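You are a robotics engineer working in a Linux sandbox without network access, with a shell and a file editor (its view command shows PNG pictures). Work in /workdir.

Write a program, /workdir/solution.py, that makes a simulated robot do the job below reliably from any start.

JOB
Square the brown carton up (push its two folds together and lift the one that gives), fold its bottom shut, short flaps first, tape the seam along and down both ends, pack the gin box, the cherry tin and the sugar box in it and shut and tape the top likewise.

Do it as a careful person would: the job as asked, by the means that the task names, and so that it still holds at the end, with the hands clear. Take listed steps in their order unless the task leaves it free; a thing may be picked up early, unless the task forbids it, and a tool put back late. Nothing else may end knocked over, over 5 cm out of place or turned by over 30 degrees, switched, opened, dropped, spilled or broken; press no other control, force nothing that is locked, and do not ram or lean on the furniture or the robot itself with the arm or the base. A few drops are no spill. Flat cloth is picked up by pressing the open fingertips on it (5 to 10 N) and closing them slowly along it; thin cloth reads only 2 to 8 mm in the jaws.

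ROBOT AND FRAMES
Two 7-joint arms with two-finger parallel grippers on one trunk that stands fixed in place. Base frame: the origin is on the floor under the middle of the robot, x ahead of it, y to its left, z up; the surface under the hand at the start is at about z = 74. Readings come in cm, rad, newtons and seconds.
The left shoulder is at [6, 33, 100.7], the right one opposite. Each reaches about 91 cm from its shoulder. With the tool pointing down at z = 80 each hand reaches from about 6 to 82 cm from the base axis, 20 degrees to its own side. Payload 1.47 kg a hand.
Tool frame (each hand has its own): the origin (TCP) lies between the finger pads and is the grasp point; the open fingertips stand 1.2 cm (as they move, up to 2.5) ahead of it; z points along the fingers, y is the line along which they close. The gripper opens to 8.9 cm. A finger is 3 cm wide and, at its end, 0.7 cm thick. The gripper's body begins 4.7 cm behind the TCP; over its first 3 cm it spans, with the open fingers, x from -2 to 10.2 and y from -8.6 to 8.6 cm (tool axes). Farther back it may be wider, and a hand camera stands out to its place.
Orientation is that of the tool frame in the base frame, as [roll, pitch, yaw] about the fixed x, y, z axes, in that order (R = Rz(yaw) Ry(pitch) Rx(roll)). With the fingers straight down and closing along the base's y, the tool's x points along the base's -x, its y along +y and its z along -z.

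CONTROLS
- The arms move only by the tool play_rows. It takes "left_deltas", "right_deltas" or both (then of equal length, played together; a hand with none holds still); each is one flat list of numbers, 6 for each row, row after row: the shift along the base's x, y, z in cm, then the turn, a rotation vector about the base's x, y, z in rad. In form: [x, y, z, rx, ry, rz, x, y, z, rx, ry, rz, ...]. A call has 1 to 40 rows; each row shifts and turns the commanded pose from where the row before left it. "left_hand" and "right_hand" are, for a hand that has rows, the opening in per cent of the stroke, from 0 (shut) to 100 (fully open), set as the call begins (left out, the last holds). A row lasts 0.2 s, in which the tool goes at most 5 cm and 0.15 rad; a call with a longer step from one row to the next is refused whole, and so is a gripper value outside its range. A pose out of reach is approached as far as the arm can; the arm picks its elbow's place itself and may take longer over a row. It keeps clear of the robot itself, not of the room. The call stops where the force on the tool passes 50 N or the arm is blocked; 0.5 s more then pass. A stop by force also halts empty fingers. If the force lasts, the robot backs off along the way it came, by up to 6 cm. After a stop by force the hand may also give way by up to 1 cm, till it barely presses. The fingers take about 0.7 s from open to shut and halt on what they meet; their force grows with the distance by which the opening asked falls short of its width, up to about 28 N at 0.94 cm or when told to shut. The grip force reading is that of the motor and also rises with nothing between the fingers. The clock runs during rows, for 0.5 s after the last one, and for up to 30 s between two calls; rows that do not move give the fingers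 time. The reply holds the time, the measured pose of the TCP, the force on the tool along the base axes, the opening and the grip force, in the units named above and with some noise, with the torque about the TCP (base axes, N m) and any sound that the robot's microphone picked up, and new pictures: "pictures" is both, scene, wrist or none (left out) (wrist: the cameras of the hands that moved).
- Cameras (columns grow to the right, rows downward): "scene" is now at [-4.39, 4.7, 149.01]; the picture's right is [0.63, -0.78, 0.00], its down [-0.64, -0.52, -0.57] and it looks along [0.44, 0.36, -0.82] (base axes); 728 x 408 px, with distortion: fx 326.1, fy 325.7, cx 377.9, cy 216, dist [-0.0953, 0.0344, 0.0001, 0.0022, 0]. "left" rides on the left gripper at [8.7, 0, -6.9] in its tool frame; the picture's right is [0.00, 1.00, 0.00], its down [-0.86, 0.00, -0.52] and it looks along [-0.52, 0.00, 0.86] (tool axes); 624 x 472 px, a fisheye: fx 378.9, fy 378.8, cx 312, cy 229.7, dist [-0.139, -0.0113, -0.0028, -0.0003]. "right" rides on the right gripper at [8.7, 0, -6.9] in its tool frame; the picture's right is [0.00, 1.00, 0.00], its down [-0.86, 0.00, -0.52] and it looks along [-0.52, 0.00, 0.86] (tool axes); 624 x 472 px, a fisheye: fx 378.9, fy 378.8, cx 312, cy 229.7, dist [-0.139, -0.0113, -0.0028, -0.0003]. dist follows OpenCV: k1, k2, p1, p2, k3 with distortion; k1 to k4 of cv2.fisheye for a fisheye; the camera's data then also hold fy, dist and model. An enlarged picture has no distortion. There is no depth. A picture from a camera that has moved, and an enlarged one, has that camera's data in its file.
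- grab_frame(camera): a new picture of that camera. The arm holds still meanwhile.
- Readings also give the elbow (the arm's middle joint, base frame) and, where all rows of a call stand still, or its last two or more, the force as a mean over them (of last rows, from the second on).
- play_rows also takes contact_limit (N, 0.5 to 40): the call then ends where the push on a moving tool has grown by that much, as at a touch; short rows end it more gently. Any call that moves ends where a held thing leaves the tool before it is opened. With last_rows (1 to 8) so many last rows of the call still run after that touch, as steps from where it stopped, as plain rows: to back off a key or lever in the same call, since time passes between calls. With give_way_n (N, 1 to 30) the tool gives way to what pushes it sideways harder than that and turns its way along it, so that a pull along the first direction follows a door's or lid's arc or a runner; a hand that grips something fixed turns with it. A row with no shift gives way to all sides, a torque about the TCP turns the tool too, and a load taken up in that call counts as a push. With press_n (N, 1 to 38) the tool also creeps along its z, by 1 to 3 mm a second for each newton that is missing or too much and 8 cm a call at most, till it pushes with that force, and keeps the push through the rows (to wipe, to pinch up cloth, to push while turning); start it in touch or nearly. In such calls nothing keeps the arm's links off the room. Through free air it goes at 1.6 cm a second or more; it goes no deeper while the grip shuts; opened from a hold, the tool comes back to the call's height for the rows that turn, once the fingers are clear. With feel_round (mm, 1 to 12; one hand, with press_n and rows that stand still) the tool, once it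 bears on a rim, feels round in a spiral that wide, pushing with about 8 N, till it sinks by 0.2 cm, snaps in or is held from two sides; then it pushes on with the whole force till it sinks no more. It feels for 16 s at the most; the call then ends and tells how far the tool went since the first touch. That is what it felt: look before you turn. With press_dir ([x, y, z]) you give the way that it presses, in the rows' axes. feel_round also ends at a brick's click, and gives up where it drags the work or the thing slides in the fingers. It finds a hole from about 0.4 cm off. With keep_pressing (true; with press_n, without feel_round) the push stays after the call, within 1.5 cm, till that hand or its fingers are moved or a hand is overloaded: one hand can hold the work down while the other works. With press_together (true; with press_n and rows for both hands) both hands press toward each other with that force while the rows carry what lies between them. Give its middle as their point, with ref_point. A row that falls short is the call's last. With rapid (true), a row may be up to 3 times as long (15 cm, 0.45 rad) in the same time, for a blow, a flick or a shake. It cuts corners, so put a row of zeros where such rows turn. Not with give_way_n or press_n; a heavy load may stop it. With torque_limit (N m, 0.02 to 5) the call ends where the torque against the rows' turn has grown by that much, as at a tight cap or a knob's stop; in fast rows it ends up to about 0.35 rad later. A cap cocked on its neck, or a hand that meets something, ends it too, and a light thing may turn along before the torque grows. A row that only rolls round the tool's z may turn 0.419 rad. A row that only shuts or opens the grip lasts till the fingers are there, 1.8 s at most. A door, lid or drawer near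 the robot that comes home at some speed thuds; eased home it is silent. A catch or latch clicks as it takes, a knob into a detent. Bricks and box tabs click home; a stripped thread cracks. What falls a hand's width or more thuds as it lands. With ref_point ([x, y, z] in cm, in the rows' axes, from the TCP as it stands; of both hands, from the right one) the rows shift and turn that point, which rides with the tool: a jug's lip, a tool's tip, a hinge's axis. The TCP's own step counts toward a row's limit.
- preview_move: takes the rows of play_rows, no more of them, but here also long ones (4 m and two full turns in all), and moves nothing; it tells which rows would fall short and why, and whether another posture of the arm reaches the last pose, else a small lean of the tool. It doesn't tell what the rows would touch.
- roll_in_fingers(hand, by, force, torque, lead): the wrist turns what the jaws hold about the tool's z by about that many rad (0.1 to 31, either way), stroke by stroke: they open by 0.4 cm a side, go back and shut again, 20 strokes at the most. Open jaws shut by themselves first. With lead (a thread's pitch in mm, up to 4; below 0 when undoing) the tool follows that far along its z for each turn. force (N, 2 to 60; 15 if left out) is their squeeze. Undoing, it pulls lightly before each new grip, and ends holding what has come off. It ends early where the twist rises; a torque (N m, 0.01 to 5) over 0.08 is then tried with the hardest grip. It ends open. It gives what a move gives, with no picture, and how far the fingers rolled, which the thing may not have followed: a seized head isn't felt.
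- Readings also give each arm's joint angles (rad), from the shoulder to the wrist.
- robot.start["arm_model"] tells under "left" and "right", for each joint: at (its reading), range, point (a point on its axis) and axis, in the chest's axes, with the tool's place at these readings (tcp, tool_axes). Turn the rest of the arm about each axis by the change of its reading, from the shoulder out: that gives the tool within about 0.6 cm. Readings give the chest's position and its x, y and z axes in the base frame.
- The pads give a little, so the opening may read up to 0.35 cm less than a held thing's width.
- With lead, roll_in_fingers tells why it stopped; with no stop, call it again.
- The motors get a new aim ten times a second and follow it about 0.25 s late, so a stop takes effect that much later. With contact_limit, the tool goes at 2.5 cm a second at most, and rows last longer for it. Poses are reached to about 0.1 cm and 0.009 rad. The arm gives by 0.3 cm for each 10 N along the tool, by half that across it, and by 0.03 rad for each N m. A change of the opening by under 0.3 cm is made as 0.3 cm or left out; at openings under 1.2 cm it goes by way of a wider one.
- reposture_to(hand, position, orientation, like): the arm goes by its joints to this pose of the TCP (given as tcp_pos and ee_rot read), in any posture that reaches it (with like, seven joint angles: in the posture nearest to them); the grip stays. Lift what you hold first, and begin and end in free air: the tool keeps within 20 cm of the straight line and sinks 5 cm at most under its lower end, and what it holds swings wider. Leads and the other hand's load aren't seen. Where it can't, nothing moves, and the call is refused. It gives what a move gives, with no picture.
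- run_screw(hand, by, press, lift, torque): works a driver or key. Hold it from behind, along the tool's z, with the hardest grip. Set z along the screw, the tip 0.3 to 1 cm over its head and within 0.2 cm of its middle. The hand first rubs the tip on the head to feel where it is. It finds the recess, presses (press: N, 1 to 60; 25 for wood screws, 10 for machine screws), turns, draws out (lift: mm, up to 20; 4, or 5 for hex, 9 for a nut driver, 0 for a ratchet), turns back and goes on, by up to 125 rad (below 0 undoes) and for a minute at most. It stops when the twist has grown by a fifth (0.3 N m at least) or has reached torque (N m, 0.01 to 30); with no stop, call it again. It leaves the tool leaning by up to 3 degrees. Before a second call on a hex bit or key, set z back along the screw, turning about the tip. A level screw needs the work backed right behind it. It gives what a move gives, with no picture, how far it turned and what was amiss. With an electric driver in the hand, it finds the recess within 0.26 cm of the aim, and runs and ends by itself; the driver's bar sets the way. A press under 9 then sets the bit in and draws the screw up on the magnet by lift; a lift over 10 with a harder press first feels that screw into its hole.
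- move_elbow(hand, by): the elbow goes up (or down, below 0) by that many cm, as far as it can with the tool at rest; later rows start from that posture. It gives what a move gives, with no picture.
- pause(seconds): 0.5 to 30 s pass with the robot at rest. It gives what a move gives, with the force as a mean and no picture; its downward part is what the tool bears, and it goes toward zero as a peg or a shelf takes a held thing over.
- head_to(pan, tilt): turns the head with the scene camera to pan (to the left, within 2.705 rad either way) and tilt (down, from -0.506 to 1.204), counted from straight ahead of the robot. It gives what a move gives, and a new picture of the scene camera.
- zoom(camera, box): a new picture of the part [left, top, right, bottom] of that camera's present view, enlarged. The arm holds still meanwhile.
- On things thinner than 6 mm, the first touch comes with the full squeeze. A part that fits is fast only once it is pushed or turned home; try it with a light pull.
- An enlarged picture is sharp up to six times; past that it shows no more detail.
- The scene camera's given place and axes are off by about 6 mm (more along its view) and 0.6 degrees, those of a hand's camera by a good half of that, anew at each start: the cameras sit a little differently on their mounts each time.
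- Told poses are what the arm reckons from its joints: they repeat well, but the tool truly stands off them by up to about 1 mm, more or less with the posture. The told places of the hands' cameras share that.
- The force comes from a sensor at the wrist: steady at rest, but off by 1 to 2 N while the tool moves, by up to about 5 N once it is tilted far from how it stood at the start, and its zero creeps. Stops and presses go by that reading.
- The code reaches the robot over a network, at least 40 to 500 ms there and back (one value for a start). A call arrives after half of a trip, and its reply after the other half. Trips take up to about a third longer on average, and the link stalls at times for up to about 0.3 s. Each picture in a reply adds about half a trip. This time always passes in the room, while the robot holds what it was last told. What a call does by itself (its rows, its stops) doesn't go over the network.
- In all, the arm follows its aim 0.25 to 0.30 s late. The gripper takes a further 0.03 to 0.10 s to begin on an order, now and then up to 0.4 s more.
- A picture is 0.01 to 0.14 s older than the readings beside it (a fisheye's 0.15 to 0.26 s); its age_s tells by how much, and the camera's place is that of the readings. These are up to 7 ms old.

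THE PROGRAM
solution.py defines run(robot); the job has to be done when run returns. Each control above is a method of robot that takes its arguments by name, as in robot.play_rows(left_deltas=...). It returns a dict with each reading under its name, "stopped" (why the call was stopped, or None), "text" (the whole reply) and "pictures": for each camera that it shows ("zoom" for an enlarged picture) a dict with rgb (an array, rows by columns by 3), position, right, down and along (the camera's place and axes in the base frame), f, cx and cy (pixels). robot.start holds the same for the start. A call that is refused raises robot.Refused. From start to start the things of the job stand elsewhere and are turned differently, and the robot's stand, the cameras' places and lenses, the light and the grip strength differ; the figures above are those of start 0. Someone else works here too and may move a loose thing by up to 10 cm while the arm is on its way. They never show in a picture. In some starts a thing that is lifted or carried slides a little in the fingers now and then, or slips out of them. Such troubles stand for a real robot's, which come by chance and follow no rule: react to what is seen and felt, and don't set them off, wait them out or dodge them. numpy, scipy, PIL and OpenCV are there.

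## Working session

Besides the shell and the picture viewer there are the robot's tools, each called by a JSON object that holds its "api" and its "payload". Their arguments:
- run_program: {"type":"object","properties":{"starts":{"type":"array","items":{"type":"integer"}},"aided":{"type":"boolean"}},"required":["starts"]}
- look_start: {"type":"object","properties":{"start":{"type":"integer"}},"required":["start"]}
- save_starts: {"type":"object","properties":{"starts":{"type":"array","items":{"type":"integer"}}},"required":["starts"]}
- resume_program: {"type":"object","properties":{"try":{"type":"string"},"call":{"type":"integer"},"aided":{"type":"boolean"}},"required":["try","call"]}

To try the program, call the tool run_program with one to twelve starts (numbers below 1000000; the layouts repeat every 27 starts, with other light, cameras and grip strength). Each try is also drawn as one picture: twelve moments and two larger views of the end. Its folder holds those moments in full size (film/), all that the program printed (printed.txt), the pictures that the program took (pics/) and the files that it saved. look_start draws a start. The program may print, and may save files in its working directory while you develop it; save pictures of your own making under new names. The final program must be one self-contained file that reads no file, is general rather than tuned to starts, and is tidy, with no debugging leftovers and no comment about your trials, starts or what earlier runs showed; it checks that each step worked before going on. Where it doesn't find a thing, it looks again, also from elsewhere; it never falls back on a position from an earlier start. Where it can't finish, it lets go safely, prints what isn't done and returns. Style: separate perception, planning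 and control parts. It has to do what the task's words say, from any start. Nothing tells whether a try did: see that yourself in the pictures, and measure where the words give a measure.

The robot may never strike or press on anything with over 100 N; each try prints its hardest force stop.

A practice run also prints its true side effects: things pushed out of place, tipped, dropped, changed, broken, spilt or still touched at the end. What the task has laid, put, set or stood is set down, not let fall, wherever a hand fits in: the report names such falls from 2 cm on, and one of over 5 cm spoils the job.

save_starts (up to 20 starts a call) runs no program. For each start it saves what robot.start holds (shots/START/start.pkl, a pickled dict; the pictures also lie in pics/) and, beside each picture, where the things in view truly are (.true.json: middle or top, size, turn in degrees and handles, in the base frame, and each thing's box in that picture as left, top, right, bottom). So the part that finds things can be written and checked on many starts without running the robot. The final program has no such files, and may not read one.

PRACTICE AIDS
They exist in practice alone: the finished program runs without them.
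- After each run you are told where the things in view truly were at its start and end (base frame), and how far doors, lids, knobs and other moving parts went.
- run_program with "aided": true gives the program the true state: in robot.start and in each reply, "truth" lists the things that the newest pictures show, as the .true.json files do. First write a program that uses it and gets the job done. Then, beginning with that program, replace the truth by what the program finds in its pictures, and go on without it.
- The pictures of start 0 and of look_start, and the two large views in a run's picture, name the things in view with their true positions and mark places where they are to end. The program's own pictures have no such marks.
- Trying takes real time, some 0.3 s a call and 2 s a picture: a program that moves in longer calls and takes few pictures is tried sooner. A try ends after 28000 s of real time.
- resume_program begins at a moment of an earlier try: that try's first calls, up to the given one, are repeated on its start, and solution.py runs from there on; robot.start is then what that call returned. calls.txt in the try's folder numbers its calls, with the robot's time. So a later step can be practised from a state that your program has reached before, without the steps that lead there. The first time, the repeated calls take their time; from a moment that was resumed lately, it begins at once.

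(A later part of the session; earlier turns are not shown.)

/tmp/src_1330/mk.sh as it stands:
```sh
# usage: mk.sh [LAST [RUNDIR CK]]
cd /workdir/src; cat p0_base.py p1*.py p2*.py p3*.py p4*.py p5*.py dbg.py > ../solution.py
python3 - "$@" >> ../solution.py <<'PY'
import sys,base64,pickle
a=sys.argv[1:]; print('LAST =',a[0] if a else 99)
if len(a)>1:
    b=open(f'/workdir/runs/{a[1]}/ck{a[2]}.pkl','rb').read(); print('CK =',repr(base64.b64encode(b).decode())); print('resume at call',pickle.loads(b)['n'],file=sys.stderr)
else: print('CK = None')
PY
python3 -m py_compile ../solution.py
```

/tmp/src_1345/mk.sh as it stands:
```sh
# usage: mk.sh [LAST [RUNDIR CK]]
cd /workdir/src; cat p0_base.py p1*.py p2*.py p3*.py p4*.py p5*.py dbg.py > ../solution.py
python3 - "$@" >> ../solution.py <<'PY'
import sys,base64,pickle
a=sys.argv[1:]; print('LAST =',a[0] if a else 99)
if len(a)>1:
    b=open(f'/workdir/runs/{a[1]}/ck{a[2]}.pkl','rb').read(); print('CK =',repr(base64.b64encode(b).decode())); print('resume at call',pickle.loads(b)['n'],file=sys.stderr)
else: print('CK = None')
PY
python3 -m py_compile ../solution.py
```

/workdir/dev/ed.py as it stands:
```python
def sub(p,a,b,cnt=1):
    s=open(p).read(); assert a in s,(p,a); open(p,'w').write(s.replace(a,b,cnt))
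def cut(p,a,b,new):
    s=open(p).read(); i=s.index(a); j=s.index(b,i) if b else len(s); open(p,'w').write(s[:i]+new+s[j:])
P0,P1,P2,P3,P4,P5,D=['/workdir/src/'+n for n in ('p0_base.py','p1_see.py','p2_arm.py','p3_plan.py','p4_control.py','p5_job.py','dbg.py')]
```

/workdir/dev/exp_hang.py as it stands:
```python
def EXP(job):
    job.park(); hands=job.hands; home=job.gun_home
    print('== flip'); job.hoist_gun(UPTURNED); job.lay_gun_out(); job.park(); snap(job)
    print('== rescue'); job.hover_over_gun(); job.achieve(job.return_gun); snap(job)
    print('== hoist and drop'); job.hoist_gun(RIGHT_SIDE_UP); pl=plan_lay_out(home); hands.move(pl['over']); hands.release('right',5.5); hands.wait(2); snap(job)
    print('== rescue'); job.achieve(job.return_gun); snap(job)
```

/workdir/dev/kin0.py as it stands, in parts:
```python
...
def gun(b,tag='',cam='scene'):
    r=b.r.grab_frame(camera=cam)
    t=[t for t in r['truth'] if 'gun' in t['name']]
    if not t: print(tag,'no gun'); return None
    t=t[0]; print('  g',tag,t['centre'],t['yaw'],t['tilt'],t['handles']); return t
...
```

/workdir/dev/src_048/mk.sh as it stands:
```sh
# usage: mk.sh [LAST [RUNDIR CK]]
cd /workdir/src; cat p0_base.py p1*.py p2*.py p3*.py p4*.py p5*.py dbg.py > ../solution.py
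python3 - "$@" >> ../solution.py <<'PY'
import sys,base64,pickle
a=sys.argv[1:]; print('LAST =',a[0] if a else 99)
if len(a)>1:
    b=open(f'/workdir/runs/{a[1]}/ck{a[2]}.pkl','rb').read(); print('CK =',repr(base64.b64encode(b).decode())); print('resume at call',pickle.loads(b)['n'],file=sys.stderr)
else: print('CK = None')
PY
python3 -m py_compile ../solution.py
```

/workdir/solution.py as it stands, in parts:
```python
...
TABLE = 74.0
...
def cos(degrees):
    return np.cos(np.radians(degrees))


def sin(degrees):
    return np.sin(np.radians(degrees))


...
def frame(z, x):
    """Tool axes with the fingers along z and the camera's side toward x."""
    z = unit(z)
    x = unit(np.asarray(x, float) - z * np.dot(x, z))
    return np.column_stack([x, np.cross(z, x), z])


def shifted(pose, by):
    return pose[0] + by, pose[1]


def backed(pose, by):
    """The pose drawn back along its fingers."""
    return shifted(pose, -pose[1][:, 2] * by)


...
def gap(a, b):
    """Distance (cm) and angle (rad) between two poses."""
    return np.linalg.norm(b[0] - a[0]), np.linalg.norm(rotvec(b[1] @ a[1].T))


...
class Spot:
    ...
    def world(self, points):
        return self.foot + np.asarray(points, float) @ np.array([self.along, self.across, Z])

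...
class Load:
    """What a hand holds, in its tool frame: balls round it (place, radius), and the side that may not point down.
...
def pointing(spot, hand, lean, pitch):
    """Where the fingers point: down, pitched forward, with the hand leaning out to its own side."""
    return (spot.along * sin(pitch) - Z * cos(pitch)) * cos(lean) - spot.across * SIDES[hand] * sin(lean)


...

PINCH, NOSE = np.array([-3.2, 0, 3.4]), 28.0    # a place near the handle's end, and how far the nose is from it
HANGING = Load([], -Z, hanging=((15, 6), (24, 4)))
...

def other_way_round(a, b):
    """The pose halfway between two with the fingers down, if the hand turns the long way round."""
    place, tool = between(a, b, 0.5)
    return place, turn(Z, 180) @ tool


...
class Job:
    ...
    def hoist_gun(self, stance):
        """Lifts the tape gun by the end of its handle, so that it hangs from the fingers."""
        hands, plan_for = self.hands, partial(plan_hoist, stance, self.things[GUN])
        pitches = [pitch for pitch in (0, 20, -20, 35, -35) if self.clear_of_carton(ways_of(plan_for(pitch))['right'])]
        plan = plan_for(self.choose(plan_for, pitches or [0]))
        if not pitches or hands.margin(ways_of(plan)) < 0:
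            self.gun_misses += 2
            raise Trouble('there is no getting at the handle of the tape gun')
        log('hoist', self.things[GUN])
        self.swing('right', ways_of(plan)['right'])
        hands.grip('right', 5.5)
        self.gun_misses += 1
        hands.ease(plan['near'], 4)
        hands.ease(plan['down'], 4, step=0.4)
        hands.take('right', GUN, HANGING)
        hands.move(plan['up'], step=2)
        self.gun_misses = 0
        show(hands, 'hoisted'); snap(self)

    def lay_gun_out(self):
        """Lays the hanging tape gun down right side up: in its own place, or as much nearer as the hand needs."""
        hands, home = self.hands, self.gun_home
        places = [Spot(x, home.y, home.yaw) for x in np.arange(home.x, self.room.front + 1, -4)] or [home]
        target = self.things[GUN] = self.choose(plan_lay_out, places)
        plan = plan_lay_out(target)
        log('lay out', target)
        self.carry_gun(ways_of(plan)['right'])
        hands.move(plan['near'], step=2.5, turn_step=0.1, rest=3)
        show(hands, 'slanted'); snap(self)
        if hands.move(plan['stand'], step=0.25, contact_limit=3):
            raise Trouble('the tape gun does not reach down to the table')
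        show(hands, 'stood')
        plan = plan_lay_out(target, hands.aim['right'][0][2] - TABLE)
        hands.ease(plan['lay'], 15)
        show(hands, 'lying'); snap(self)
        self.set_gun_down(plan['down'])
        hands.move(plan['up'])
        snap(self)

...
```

{"api": "run_program", "payload": {"starts": [15,18,2,17], "aided": true}}

```text
start 15: the program ran to its end; ended at 96 s after 36 calls; force stops 0; side effects: none; picture: runs/074_start15/film.png
truly, at the start (base frame, cm): gin box middle [72.2, 42.8, 75.7], turned 170.0 degrees; brown carton inside top [62.0, 18.3, 82.3], turned -109.0 degrees; cherry tin middle [59.4, 36.4, 76.0], turned 153.0 degrees; sugar box middle [58.4, 45.0, 75.7], turned -3.0 degrees; brown carton back bottom flap middle [52.3, 4.7, 75.1], turned to 0.0 degrees (shut 90.0, open 0.0); brown carton right bottom flap middle [51.4, 0.8, 74.5], turned to -0.0 degrees (shut 90.0, open 0.0); brown carton back wall middle [61.0, 1.7, 75.1], turned to 178.0 degrees (shut 90.0, open 0.0); brown carton back top flap middle [69.6, -1.3, 75.1], turned to 0.0 degrees (shut 90.0, open 0.0); brown carton front bottom flap middle [57.6, 19.8, 74.2], turned to 0.0 degrees (shut 90.0, open 0.0); brown carton left bottom flap middle [59.3, 23.5, 74.8], turned to 0.0 degrees (shut 90.0, open 0.0); brown carton left wall middle [67.6, 20.6, 74.8], turned to 2.0 degrees (shut 90.0, open 0.0); brown carton front top flap middle [74.9, 13.8, 74.2], turned to 0.0 degrees (shut 90.0, open 0.0)
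truly, at the end (base frame, cm): gin box middle [72.2, 42.8, 75.7], turned 170.0 degrees; brown carton inside top [62.0, 18.3, 82.3], turned -109.0 degrees; cherry tin middle [59.4, 36.4, 76.0], turned 153.0 degrees; sugar box middle [58.4, 45.0, 75.7], turned -3.0 degrees; red tape gun middle [81.7, -22.3, 76.7], turned 9.0 degrees; bar caddy middle [77.4, -46.5, 76.9], turned -90.0 degrees; brown carton back top flap middle [69.6, -1.3, 75.1], turned to 0.0 degrees (shut 90.0, open 0.0); brown carton back wall middle [61.0, 1.7, 75.1], turned to 178.0 degrees (shut 90.0, open 0.0); brown carton right bottom flap middle [51.4, 0.8, 74.5], turned to -0.0 degrees (shut 90.0, open 0.0)
truly, parts that move: brown carton back bottom flap turns from 90 (shut) to 0 (open) degrees: 0 at the start, 0 to 0 on the way, 0 at the end; brown carton right bottom flap turns from 90 (shut) to 0 (open) degrees: -0 at the start, -0 to -0 on the way, -0 at the end; brown carton back wall turns from 90 (shut) to 0 (open) degrees: 178 at the start, 178 to 178 on the way, 178 at the end; brown carton back top flap turns from 90 (shut) to 0 (open) degrees: 0 at the start, 0 to 0 on the way, 0 at the end; brown carton front bottom flap turns from 90 (shut) to 0 (open) degrees: 0 at the start, 0 to 0 on the way, 0 at the end; brown carton left bottom flap turns from 90 (shut) to 0 (open) degrees: 0 at the start, 0 to 0 on the way, 0 at the end; brown carton left wall turns from 90 (shut) to 0 (open) degrees: 2 at the start, 2 to 2 on the way, 2 at the end; brown carton front top flap turns from 90 (shut) to 0 (open) degrees: 0 at the start, 0 to 0 on the way, 0 at the end
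FAILED exp
END after 0 survey call 36 real 118

start 18: the program ran to its end; ended at 105 s after 46 calls; force stops 0; side effects: none; picture: runs/074_start18/film.png
truly, at the start (base frame, cm): brown carton middle [37.8, 24.4, 74.2], turned -92.0 degrees; gin box middle [58.6, 54.4, 75.7], turned 1.0 degrees; brown carton inside top [33.4, 24.6, 82.3], turned -92.0 degrees; cherry tin middle [39.1, 51.5, 76.0], turned -19.0 degrees; sugar box middle [28.7, 46.4, 75.7], turned 6.0 degrees; brown carton left bottom flap middle [29.3, 28.8, 74.8], turned to 0.0 degrees (shut 90.0, open 0.0); brown carton left wall middle [38.0, 28.4, 74.8], turned to 2.0 degrees (shut 90.0, open 0.0); brown carton left top flap middle [46.7, 28.0, 74.8], turned to 0.0 degrees (shut 90.0, open 0.0); brown carton front bottom flap middle [28.7, 24.8, 74.2], turned to 0.0 degrees (shut 90.0, open 0.0); brown carton back wall middle [37.2, 8.4, 75.1], turned to 178.0 degrees (shut 90.0, open 0.0); brown carton back top flap middle [46.3, 8.0, 75.1], turned to 0.0 degrees (shut 90.0, open 0.0); brown carton back bottom flap middle [28.0, 8.8, 75.1], turned to 0.0 degrees (shut 90.0, open 0.0); brown carton front top flap middle [46.9, 24.0, 74.2], turned to 0.0 degrees (shut 90.0, open 0.0); red tape gun middle [47.4, -10.4, 76.9], turned -19.0 degrees; leaflet middle [75.3, 16.8, 87.3], turned -89.0 degrees
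truly, at the end (base frame, cm): gin box middle [58.6, 54.4, 75.7], turned 1.0 degrees; brown carton inside top [33.4, 24.6, 82.3], turned -92.0 degrees; cherry tin middle [39.1, 51.5, 76.0], turned -19.0 degrees; sugar box middle [28.7, 46.4, 75.7], turned 6.0 degrees; brown carton left bottom flap middle [29.3, 28.8, 74.8], turned to 0.0 degrees (shut 90.0, open 0.0); brown carton front bottom flap middle [28.7, 24.8, 74.2], turned to 0.0 degrees (shut 90.0, open 0.0); brown carton left wall middle [38.0, 28.4, 74.8], turned to 2.0 degrees (shut 90.0, open 0.0)
truly, parts that move: brown carton left bottom flap turns from 90 (shut) to 0 (open) degrees: 0 at the start, 0 to 0 on the way, 0 at the end; brown carton left wall turns from 90 (shut) to 0 (open) degrees: 2 at the start, 2 to 2 on the way, 2 at the end; brown carton left top flap turns from 90 (shut) to 0 (open) degrees: 0 at the start, 0 to 0 on the way, 0 at the end; brown carton front bottom flap turns from 90 (shut) to 0 (open) degrees: 0 at the start, 0 to 0 on the way, 0 at the end; brown carton back wall turns from 90 (shut) to 0 (open) degrees: 178 at the start, 178 to 178 on the way, 178 at the end; brown carton back top flap turns from 90 (shut) to 0 (open) degrees: 0 at the start, 0 to 0 on the way, 0 at the end; brown carton back bottom flap turns from 90 (shut) to 0 (open) degrees: 0 at the start, 0 to 0 on the way, 0 at the end; brown carton front top flap turns from 90 (shut) to 0 (open) degrees: 0 at the start, 0 to 0 on the way, 0 at the end
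FAILED exp
END after 0 survey call 46 real 136

start 2: the program ran to its end; ended at 116 s after 44 calls; force stops 0; side effects: none; picture: runs/074_start2/film.png
truly, at the start (base frame, cm): brown carton middle [56.7, 10.7, 74.2], turned -97.0 degrees; gin box middle [69.2, 39.9, 75.7], turned 172.0 degrees; brown carton inside top [52.3, 11.2, 82.3], turned -97.0 degrees; cherry tin middle [54.4, 35.3, 76.0], turned 61.0 degrees; sugar box middle [44.2, 34.0, 75.7], turned -68.0 degrees; brown carton back bottom flap middle [45.6, -4.0, 75.1], turned to 0.0 degrees (shut 90.0, open 0.0); brown carton back wall middle [54.7, -5.2, 75.1], turned to 178.0 degrees (shut 90.0, open 0.0); brown carton back top flap middle [63.7, -6.4, 75.1], turned to 0.0 degrees (shut 90.0, open 0.0); brown carton front bottom flap middle [47.6, 11.8, 74.2], turned to 0.0 degrees (shut 90.0, open 0.0); brown carton left bottom flap middle [48.5, 15.7, 74.8], turned to 0.0 degrees (shut 90.0, open 0.0); brown carton left wall middle [57.2, 14.6, 74.8], turned to 2.0 degrees (shut 90.0, open 0.0); red tape gun middle [61.3, -26.1, 76.9], turned 5.0 degrees; brown carton front top flap middle [65.7, 9.5, 74.2], turned to 0.0 degrees (shut 90.0, open 0.0); brown carton left top flap middle [65.9, 13.5, 74.8], turned to 0.0 degrees (shut 90.0, open 0.0)
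truly, at the end (base frame, cm): gin box middle [69.2, 39.9, 75.7], turned 172.0 degrees; brown carton inside top [52.3, 11.2, 82.3], turned -97.0 degrees; cherry tin middle [54.4, 35.3, 76.0], turned 61.0 degrees; sugar box middle [44.2, 34.0, 75.7], turned -68.0 degrees
truly, parts that move: brown carton back bottom flap turns from 90 (shut) to 0 (open) degrees: 0 at the start, 0 to 0 on the way, 0 at the end; brown carton back wall turns from 90 (shut) to 0 (open) degrees: 178 at the start, 178 to 178 on the way, 178 at the end; brown carton back top flap turns from 90 (shut) to 0 (open) degrees: 0 at the start, 0 to 0 on the way, 0 at the end; brown carton front bottom flap turns from 90 (shut) to 0 (open) degrees: 0 at the start, 0 to 0 on the way, 0 at the end; brown carton left bottom flap turns from 90 (shut) to 0 (open) degrees: 0 at the start, 0 to 0 on the way, 0 at the end; brown carton left wall turns from 90 (shut) to 0 (open) degrees: 2 at the start, 2 to 2 on the way, 2 at the end; brown carton front top flap turns from 90 (shut) to 0 (open) degrees: 0 at the start, 0 to 0 on the way, 0 at the end; brown carton left top flap turns from 90 (shut) to 0 (open) degrees: 0 at the start, 0 to 0 on the way, 0 at the end
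The gun has to swing [ 1.74 -0.72 -1.12  1.78 -0.64  1.7  -2.59]
FAILED exp
END after 0 survey call 44 real 143

start 17: the program ran to its end; ended at 103 s after 45 calls; force stops 0; side effects: none; picture: runs/074_start17/film.png
truly, at the start (base frame, cm): brown carton middle [50.8, 13.4, 74.2], turned -75.0 degrees; gin box middle [72.8, 44.0, 75.7], turned -76.0 degrees; brown carton inside top [46.5, 12.3, 82.3], turned -75.0 degrees; cherry tin middle [44.6, 40.4, 76.0], turned 12.0 degrees; sugar box middle [44.5, 32.6, 75.7], turned -3.0 degrees; brown carton back bottom flap middle [46.1, -4.4, 75.1], turned to 0.0 degrees (shut 90.0, open 0.0); brown carton front bottom flap middle [41.9, 11.0, 74.2], turned to 0.0 degrees (shut 90.0, open 0.0); brown carton back wall middle [54.9, -2.0, 75.1], turned to 178.0 degrees (shut 90.0, open 0.0); brown carton left bottom flap middle [41.3, 15.0, 74.8], turned to 0.0 degrees (shut 90.0, open 0.0); brown carton left wall middle [49.7, 17.3, 74.8], turned to 2.0 degrees (shut 90.0, open 0.0); brown carton back top flap middle [63.8, 0.4, 75.1], turned to 0.0 degrees (shut 90.0, open 0.0); brown carton front top flap middle [59.6, 15.8, 74.2], turned to 0.0 degrees (shut 90.0, open 0.0); brown carton left top flap middle [58.2, 19.6, 74.8], turned to 0.0 degrees (shut 90.0, open 0.0); red tape gun middle [58.6, -20.3, 76.9], turned 3.0 degrees
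truly, at the end (base frame, cm): gin box middle [72.8, 44.0, 75.7], turned -76.0 degrees; brown carton inside top [46.5, 12.3, 82.3], turned -75.0 degrees; cherry tin middle [44.6, 40.4, 76.0], turned 12.0 degrees; sugar box middle [44.5, 32.6, 75.7], turned -3.0 degrees
truly, parts that move: brown carton back bottom flap turns from 90 (shut) to 0 (open) degrees: 0 at the start, 0 to 0 on the way, 0 at the end; brown carton front bottom flap turns from 90 (shut) to 0 (open) degrees: 0 at the start, 0 to 0 on the way, 0 at the end; brown carton back wall turns from 90 (shut) to 0 (open) degrees: 178 at the start, 178 to 178 on the way, 178 at the end; brown carton left bottom flap turns from 90 (shut) to 0 (open) degrees: 0 at the start, 0 to 0 on the way, 0 at the end; brown carton left wall turns from 90 (shut) to 0 (open) degrees: 2 at the start, 2 to 2 on the way, 2 at the end; brown carton back top flap turns from 90 (shut) to 0 (open) degrees: 0 at the start, 0 to 0 on the way, 0 at the end; brown carton front top flap turns from 90 (shut) to 0 (open) degrees: 0 at the start, 0 to 0 on the way, 0 at the end; brown carton left top flap turns from 90 (shut) to 0 (open) degrees: 0 at the start, 0 to 0 on the way, 0 at the end
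FAILED exp
END after 0 survey call 45 real 136
```

```bash
cd /workdir; for s in 15 18 2 17; do echo "--- $s"; sed -n '/== flip/,$p' runs/074_start$s/log.txt | cut -c1-260; done
```

```text
--- 15
== flip
choose [5.55]
hoist (66.8 -26.3 -1.1)
  repo 24 right [ 0.04 -0.94 -0.02  2.18 -0.01  1.9  -0.24] -> [-0.48  0.47  0.78  1.48 -0.34  1.33 -2.8 ] off 0.02 max 2.56 dt 9.0 clear 21.9 []
hoisted t 72.3 | l [23.01, 31.96, 116.0] F[0.0, -0.4, 0.7] w8.88 | r [59.96, -26.18, 110.0] F[0.1, -0.2, -4.3] w2.2
  gun ([60.9, -24.7, 97.0], -175.0, 102, [[62.8, -26.2, 106.2]])
choose [4.67]
lay out (66.8 -26.3 -1.1)
slanted t 85.8 | l [23.01, 31.96, 116.01] F[-0.3, -0.5, -0.4] w8.88 | r [89.64, -26.74, 104.88] F[0.4, 0.6, -4.2] w2.16
  gun ([93.5, -28.4, 91.9], -1.0, 117, [[89.3, -26.7, 100.2]])
STOP stopped in row 17 (right hand): the force on the tool changed by as much as was asked; the commanded pose now lies on the row's line, as far along as the tool got
at t 90.4 | l [23.01, 31.97, 116.0] F[-0.1, -0.4, -0.2] w8.88 | r [89.71, -26.76, 101.29] F[0.5, 0.5, -2.4] w2.16
stood t 90.4 | l [23.01, 31.97, 116.0] F[-0.1, -0.4, -0.2] w8.88 | r [89.71, -26.76, 101.29] F[0.5, 0.5, -2.4] w2.16
STOP stopped in row 7 (right hand): the held thing left the tool; the commanded pose is now the measured one
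at t 95.9 | l [22.99, 31.96, 116.01] F[-0.6, -0.3, 0.0] w8.88 | r [78.25, -26.61, 97.74] F[-0.4, -0.1, -0.9] w0.0
Traceback (most recent call last):
  File "solution.py", line 2002, in lay_gun_out
    hands.ease(plan['lay'], 15)
    ~~~~~~~~~~^^^^^^^^^^^^^^^^^
  File "solution.py", line 1416, in ease
    if not self.move(ways, contact_limit=limit, **options):
           ~~~~~~~~~^^^^^^^^^^^^^^^^^^^^^^^^^^^^^^^^^^^^^^
  File "solution.py", line 1403, in move
    raise Trouble(f'a move did not get to its end: {stopped}')
<run_path>.Trouble: a move did not get to its end: stopped in row 7 (right hand): the held thing left the tool; the commanded pose is now the measured one

FAILED exp
END after 0 survey call 36 real 118
--- 18
== flip
choose [7.61]
hoist (38.1 -9.1 -18.5)
  repo 24 right [ 0.04 -0.94 -0.02  2.18 -0.01  1.9  -0.24] -> [ 0.7  -0.31  0.01  2.28 -0.    1.18 -2.11] off 0.00 max 1.87 dt 6.7 clear 21.9 []
hoisted t 64.3 | l [22.99, 31.99, 116.01] F[-0.2, -0.1, -0.1] w8.88 | r [35.03, -8.18, 110.0] F[0.1, 0.3, -4.1] w2.18
  gun ([37.3, -7.3, 96.3], 168.0, 95, [[37.6, -9.1, 105.6]])
choose [6.38]
lay out (38.1 -9.1 -18.5)
slanted t 75.2 | l [23.0, 31.99, 116.0] F[0.1, -0.1, -0.1] w8.88 | r [59.75, -16.42, 104.89] F[0.1, 0.5, -3.8] w2.18
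  gun ([60.7, -18.6, 90.9], -17.0, 103, [[59.3, -16.3, 100.1]])
STOP stopped in row 9 (right hand): the force on the tool changed by as much as was asked; the commanded pose now lies on the row's line, as far along as the tool got
at t 77.8 | l [22.99, 31.99, 116.01] F[0.0, -0.1, -0.2] w8.88 | r [59.78, -16.46, 103.25] F[0.0, 0.6, -1.7] w2.18
stood t 77.8 | l [22.99, 31.99, 116.01] F[0.0, -0.1, -0.2] w8.88 | r [59.78, -16.46, 103.25] F[0.0, 0.6, -1.7] w2.18
lying t 93.3 | l [22.99, 32.01, 116.0] F[0.1, 0.0, -0.1] w8.88 | r [34.64, -8.0, 81.16] F[0.6, 1.6, 0.7] w2.18
  gun ([44.4, -12.7, 77.0], -17.0, 178, [[35.9, -8.4, 77.0]])
STOP stopped in row 2 (right hand): the force on the tool changed by as much as was asked; the commanded pose now lies on the row's line, as far along as the tool got
at t 94.9 | l [22.99, 32.0, 116.01] F[0.1, 0.1, 0.0] w8.88 | r [34.44, -7.83, 80.14] F[-0.6, 0.9, 0.8] w2.18
laid t 97.4 | l [22.98, 32.0, 116.01] F[0.2, 0.0, 0.1] w8.88 | r [34.46, -7.87, 80.13] F[-2.0, 1.4, 5.8] w2.18
  gun ([44.2, -12.7, 76.7], -17.0, 176, [[35.8, -8.3, 76.1]])
  repo 45 right [ 0.71 -0.29  0.13  2.58 -0.3   0.76  1.37] -> [ 0.04 -0.94 -0.02  2.18 -0.01  1.9  -0.24] off 0.00 max 1.60 dt 2.8 clear 12.5 []
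  gun None
== rescue
Traceback (most recent call last):
  File "solution.py", line 1159, in plan_tape
    track = seam_track(shape, spot)
  File "solution.py", line 1079, in seam_track
    return dict(far_wall=[mark(end, depth, 0, 7, force) for depth, force in ((tail, 5.5), (3, 5.1), (0.9, 4.7))],
                          ~~~~^^^^^^^^^^^^^^^^^^^^^^^^^
  File "solution.py", line 1077, in mark
    return Mark(spot.world((along, 0, shape.top - depth)), spot.along * cos(slope) + Z * sin(slope),
                                      ^^^^^^^^^
AttributeError: 'Sleeve' object has no attribute 'top'

FAILED exp
END after 0 survey call 46 real 136
--- 2
== flip
choose [6.44]
hoist (52.3 -28.5 5.6)
  repo 24 right [ 0.04 -0.94 -0.01  2.18 -0.01  1.9  -0.24] -> [ 1.72 -0.82 -1.23  2.05 -0.77  1.48 -2.52] off 0.03 max 2.29 dt 9.4 clear 21.9 []
hoisted t 74.4 | l [23.01, 32.03, 116.03] F[0.1, -0.3, 0.1] w8.88 | r [49.03, -28.81, 109.99] F[0.2, -0.2, -3.9] w2.21
  gun ([50.8, -27.0, 96.5], -170.0, 96, [[51.9, -28.6, 105.9]])
choose [6.41]
lay out (52.3 -28.5 5.6)
The gun has to swing [ 1.74 -0.72 -1.12  1.78 -0.64  1.7  -2.59]
  repo 31 right [ 1.74 -0.72 -1.12  1.78 -0.64  1.7  -2.59] -> [ 0.13  0.25 -0.    1.35  0.    1.54  0.02] off 0.01 max 2.62 dt 5.5 clear 6.9 []
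slanted t 83.5 | l [23.01, 32.03, 116.03] F[-0.1, 0.0, -0.1] w8.88 | r [75.05, -26.26, 104.98] F[0.0, 0.2, -3.8] w2.21
  gun ([77.2, -27.8, 91.3], 8.0, 106, [[74.5, -26.4, 100.4]])
STOP stopped in row 12 (right hand): the force on the tool changed by as much as was asked; the commanded pose now lies on the row's line, as far along as the tool got
at t 87.3 | l [23.01, 32.03, 116.03] F[0.0, 0.0, -0.2] w8.88 | r [75.04, -26.21, 102.79] F[0.3, 0.3, -1.9] w2.21
stood t 87.3 | l [23.01, 32.03, 116.03] F[0.0, 0.0, -0.2] w8.88 | r [75.04, -26.21, 102.79] F[0.3, 0.3, -1.9] w2.21
lying t 102.7 | l [23.01, 32.04, 116.03] F[-0.1, 0.3, 0.2] w8.88 | r [49.23, -28.92, 81.06] F[0.9, 0.5, 0.0] w2.21
  gun ([59.8, -29.4, 77.0], 7.0, 176, [[50.3, -28.8, 76.9]])
STOP stopped in row 2 (right hand): the force on the tool changed by as much as was asked; the commanded pose now lies on the row's line, as far along as the tool got
at t 105.0 | l [23.0, 32.04, 116.03] F[-0.3, 0.3, 0.1] w8.88 | r [49.07, -28.98, 80.29] F[-0.5, 0.1, 1.3] w2.21
laid t 107.4 | l [22.99, 32.04, 116.03] F[-0.3, 0.3, 0.0] w8.88 | r [49.09, -28.96, 80.29] F[-1.4, 0.5, 4.9] w2.21
  gun ([59.6, -29.2, 76.7], 8.0, 176, [[50.2, -28.7, 76.1]])
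  repo 43 right [ 0.09 -0.2   0.    2.56 -0.    0.52  0.01] -> [ 0.04 -0.94 -0.02  2.18 -0.01  1.9  -0.23] off 0.00 max 1.38 dt 3.3 clear 12.5 []
  gun None
== rescue
Traceback (most recent call last):
  File "solution.py", line 1159, in plan_tape
    track = seam_track(shape, spot)
  File "solution.py", line 1079, in seam_track
    return dict(far_wall=[mark(end, depth, 0, 7, force) for depth, force in ((tail, 5.5), (3, 5.1), (0.9, 4.7))],
                          ~~~~^^^^^^^^^^^^^^^^^^^^^^^^^
  File "solution.py", line 1077, in mark
    return Mark(spot.world((along, 0, shape.top - depth)), spot.along * cos(slope) + Z * sin(slope),
                                      ^^^^^^^^^
AttributeError: 'Sleeve' object has no attribute 'top'

FAILED exp
END after 0 survey call 44 real 143
--- 17
== flip
choose [6.6]
hoist (49.6 -22.6 3.6)
  repo 24 right [ 0.04 -0.94 -0.01  2.18 -0.01  1.9  -0.24] -> [ 1.8  -0.84 -1.18  2.1  -0.76  1.48 -2.33] off 0.04 max 2.09 dt 7.1 clear 21.8 []
hoisted t 63.9 | l [23.03, 32.06, 116.02] F[0.2, -0.1, 0.3] w8.88 | r [46.37, -22.78, 110.12] F[0.0, 0.1, -4.1] w2.21
  gun ([47.5, -21.0, 96.5], -174.0, 97, [[48.8, -22.6, 105.8]])
choose [5.52]
lay out (49.6 -22.6 3.6)
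slanted t 75.0 | l [23.02, 32.05, 116.02] F[0.3, -0.1, 0.4] w8.88 | r [72.3, -21.05, 104.95] F[0.0, 0.7, -4.0] w2.21
  gun ([73.5, -22.7, 91.1], 4.0, 99, [[71.9, -21.0, 100.3]])
STOP stopped in row 10 (right hand): the force on the tool changed by as much as was asked; the commanded pose now lies on the row's line, as far along as the tool got
at t 77.8 | l [23.01, 32.05, 116.02] F[0.2, -0.1, 0.5] w8.88 | r [72.36, -21.01, 103.24] F[0.4, 0.6, -2.4] w2.21
stood t 77.8 | l [23.01, 32.05, 116.02] F[0.2, -0.1, 0.5] w8.88 | r [72.36, -21.01, 103.24] F[0.4, 0.6, -2.4] w2.21
lying t 93.4 | l [23.01, 32.05, 116.03] F[0.1, 0.2, 0.6] w8.88 | r [45.99, -22.85, 81.12] F[-0.2, 1.4, -0.4] w2.21
  gun ([57.0, -23.7, 77.0], 5.0, 179, [[47.6, -22.7, 77.2]])
STOP stopped in row 2 (right hand): the force on the tool changed by as much as was asked; the commanded pose now lies on the row's line, as far along as the tool got
at t 95.1 | l [23.0, 32.05, 116.03] F[0.2, 0.2, 0.6] w8.88 | r [45.81, -22.92, 79.79] F[0.9, 0.7, -1.5] w2.21
laid t 96.8 | l [23.0, 32.05, 116.03] F[0.3, 0.0, 0.6] w8.88 | r [45.78, -22.9, 79.71] F[-1.5, 0.5, 2.3] w2.21
  gun ([56.8, -24.0, 76.7], 3.0, 176, [[47.4, -22.8, 76.1]])
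  repo 44 right [ 2.54  0.43 -2.24  2.6   0.5   0.6  -0.15] -> [ 2.44  1.01 -2.9   2.17  0.23  1.96 -0.74] off 0.08 max 1.36 dt 2.6 clear 12.7 []
  gun None
== rescue
Traceback (most recent call last):
  File "solution.py", line 1159, in plan_tape
    track = seam_track(shape, spot)
  File "solution.py", line 1079, in seam_track
    return dict(far_wall=[mark(end, depth, 0, 7, force) for depth, force in ((tail, 5.5), (3, 5.1), (0.9, 4.7))],
                          ~~~~^^^^^^^^^^^^^^^^^^^^^^^^^
  File "solution.py", line 1077, in mark
    return Mark(spot.world((along, 0, shape.top - depth)), spot.along * cos(slope) + Z * sin(slope),
                                      ^^^^^^^^^
AttributeError: 'Sleeve' object has no attribute 'top'

FAILED exp
END after 0 survey call 45 real 136
```

```bash
cd /workdir; cat > /tmp/e3.py <<'E'
exec(open('/workdir/dev/ed.py').read())
cut(P3,"PINCH, NOSE =","def other_way_round(",'''PINCH, NOSE = np.array([-3.2, 0, 2.9]), 28.0    # a place near the handle's end, and how far the nose is from it
PIVOT = 1.7                                     # how far ahead of the TCP a pinched thing turns
HANGING = Load([], -Z, hanging=((17, 6), (26, 4)))


def hoisted(place, camera_side):
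    return np.array([min(place[0], 60), place[1], TABLE + NOSE + 10]), frame(-Z, camera_side)


def plan_hoist(stance, gun, pitch):
    """The right hand pinches the tape gun's handle from above and lifts it. The gun pivots between the fingers
    till it hangs nose down, with its right side toward the camera."""
    place, camera_side = gun.world(PINCH), gun.along * stance.axes[2, 2]
    pose = backed((place, frame(pointing(gun, 'right', 0, pitch), camera_side)), PIVOT)
    stages = dict(over=[shifted(pose, Z * 20)], near=[shifted(pose, Z * 9)], down=[pose],
                  up=[shifted(pose, Z * 12), hoisted(place, camera_side)])
    return {name: dict(right=way) for name, way in stages.items()}


def plan_lay_out(target, short=0.0):
    """The right hand stands the hanging tape gun on its nose and lays it down about that; it may hang short."""
    nose = target.world(X * (PINCH[0] + NOSE))

    def pose(slant, height=0.0):
        tool = frame(pointing(target, 'right', 0, np.interp(slant, (2, 40), (22, 45))), target.along)
        return backed((nose + (Z * cos(slant) - target.along * sin(slant)) * (NOSE - short) + Z * height, tool), PIVOT)
    stages = dict(over=[hoisted(nose, target.along)], near=[pose(2, 6), pose(2, 3)], stand=[pose(2, -3)],
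                  lay=[pose(slant) for slant in range(10, 80, 8)], down=[pose(82)], up=[pose(82, 12)])
    return {name: dict(right=way) for name, way in stages.items()}


''')
sub(P5,"for pitch in (0, 20, -20, 35, -35) if","for pitch in (25, 0, -20, -35) if")
sub(P5,"plan = plan_lay_out(target, hands.aim['right'][0][2] - TABLE)","plan = plan_lay_out(target, 3 - gap(hands.aim['right'], plan['stand']['right'][0])[0])")
E
python3 /tmp/e3.py; sed -i "s/job.park(); hands=job.hands; home=job.gun_home/job.park(); hands=job.hands; home=job.gun_home; job.shape=Carton(LENGTHWISE,FOLDED,OPEN); job.spot=job.taping_place()/" dev/exp_hang.py
sh src/mk.sh 0; cat dev/exp_hang.py >> solution.py; (python3 dev/mock.py -r 15 18 8 > /tmp/m1.txt 2>&1 & python3 dev/mock.py -r 2 17 22 > /tmp/m2.txt 2>&1; wait); cat /tmp/m1.txt /tmp/m2.txt | cut -c1-170
```

```text
start 15 front 49 left 52 back 88
   0 survey (64.1 9.1 -18.9) l=-2.3 mast3/repo
     True (72.3 -21.8 0.0) -> (51.0 -26.6 -1.2) 
   split 2 r 2 [-0.2 -0.3  0.2  2.6 -2.2 -0.   2.2] [ 0.  -0.9 -0.   2.2 -0.   1.9 -0.2]
     True (72.9 -24.3 -34.3) -> (51.0 -26.6 -1.2) 
   split 3 r 2 [-0.1 -0.3  0.1  2.7 -2.1  0.   2.1] [ 0.  -0.9 -0.   2.2 -0.   1.9 -0.2]
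      T there is no getting at the handle of the tape gun
     False (90.5 -32.9 172.7) -> (90.5 -32.9 172.7) 
     False (72.3 -42.4 80.0) -> (51.0 -26.6 -1.2) 
   split 5 r 2 [-0.2 -0.3  0.2  2.6 -2.2 -0.   2.3] [ 0.  -0.9 -0.   2.2 -0.   1.9 -0.2]
      T there is no getting at the handle of the tape gun
     True (81.8 -16.7 -94.7) -> (81.8 -16.7 -94.7) 
   sim 217 cpu 8 repostures 17
start 18 front 18 left 58 back 66
   split 0 r 2 [ 2.3 -0.9 -1.3  1.8 -0.9  1.6 -0.5] [ 0.5  0.  -0.   1.8  0.   1.3  2. ]
     True (37.8 -19.1 0.0) -> (38.2 -9.7 -19.0) SWUNG
      T there is no getting at the handle of the tape gun
     True (34.6 -3.0 -28.0) -> (34.6 -3.0 -28.0) 
     False (57.1 -16.8 -177.0) -> (38.2 -9.7 -19.0) 
     False (51.5 -4.0 -80.0) -> (38.2 -9.7 -19.0) 
      T there is no getting at the handle of the tape gun
     True (60.2 -2.9 -118.4) -> (60.2 -2.9 -118.4) 
   sim 206 cpu 6 repostures 16
start 8 front 48 left 47 back 98
     True (57.6 -22.8 0.0) -> (55.1 -24.5 -9.1) 
   split 2 r 2 [ 0.3 -0.2 -0.2  2.6 -1.7  0.3  1.9] [ 0.  -0.9 -0.   2.2 -0.   1.9 -0.2]
     True (56.6 -28.5 24.3) -> (55.1 -24.5 -9.1) 
   split 3 r 2 [ 0.  -0.2  0.1  2.6 -1.7  0.2  1.9] [ 0.  -0.9 -0.   2.2 -0.   1.9 -0.2]
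     False (85.0 -36.3 151.4) -> (55.1 -24.5 -9.1) 
   split 4 r 2 [ 0.4 -0.2 -0.2  2.6 -1.7  0.3  1.9] [ 0.  -0.9 -0.   2.2 -0.   1.9 -0.2]
     False (66.9 -42.6 80.0) -> (55.1 -24.5 -9.1) 
   split 5 r 2 [ 0.4 -0.2 -0.2  2.6 -1.7  0.3  1.9] [ 0.  -0.9 -0.   2.2 -0.   1.9 -0.2]
      T there is no getting at the handle of the tape gun
     True (68.4 -12.0 -93.9) -> (68.4 -12.0 -93.9) 
   sim 284 cpu 8 repostures 20
start 2 front 38 left 47 back 74
     True (56.4 -29.0 0.0) -> (53.3 -29.2 5.7) SWUNG
     True (50.4 -20.6 -40.2) -> (53.3 -29.2 5.7) 
     False (76.7 -35.8 130.6) -> (53.3 -29.2 5.7) 
     False (61.7 -16.2 -80.0) -> (53.3 -29.2 5.7) 
     True (67.7 -20.2 -109.2) -> (53.3 -29.2 5.7) 
   sim 316 cpu 8 repostures 18
start 17 front 32 left 51 back 78
     True (51.6 -16.3 0.0) -> (48.6 -22.7 3.1) 
   split 2 r 2 [ 0.6 -0.4 -0.5  2.8 -1.8  0.2  1.8] [ 0.  -0.9 -0.   2.2 -0.   1.9 -0.2]
     True (55.8 -30.3 36.1) -> (48.6 -22.7 3.1) 
     False (67.9 -16.1 -121.0) -> (48.6 -22.7 3.1) 
     False (55.3 -14.0 -80.0) -> (48.6 -22.7 3.1) 
     True (64.5 -7.6 -132.2) -> (48.6 -22.7 3.1) 
   sim 322 cpu 8 repostures 18
start 22 front 42 left 47 back 78
   split 1 r 2 [ 2.4 -0.7 -1.6  1.2 -0.7  1.8 -2.6] [ 0.2  0.3  0.   1.2 -0.   1.6 -0.1]
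     True (66.0 -26.8 0.0) -> (56.7 -29.0 15.2) SWUNG
   split 2 r 2 [ 0.  -0.1  0.2  2.5  1.9  0.1 -2. ] [-0.  -0.9  0.   2.2  0.   1.9 -0.3]
     True (64.8 -26.4 -8.9) -> (56.7 -29.0 15.2) 
   split 3 r 2 [ 0.1 -0.1  0.1  2.5  2.   0.1 -2. ] [ 0.  -0.9 -0.   2.2 -0.   1.9 -0.2]
      T there is no getting at the handle of the tape gun
     False (90.9 -28.3 162.2) -> (90.9 -28.3 162.2) 
     False (70.6 -10.1 -80.0) -> (56.7 -29.0 15.2) 
   split 5 r 2 [ 0.4 -0.1 -0.3  2.5  2.   0.  -2.1] [ 0.  -0.9 -0.   2.2 -0.   1.9 -0.2]
     True (75.7 -35.8 93.7) -> (56.7 -29.0 15.2) 
   5 rescue (53.8 4.1 -3.3) r=0.0 lim6/play
   sim 274 cpu 9 repostures 20
```

```bash
cd /workdir; sed -i 's/np.interp(slant, (2, 40), (22, 45))/np.interp(slant, (2, 20), (22, 32))/' src/p3_plan.py; sh src/mk.sh 0; cat dev/exp_hang.py >> solution.py
```

```text
(no output)
```

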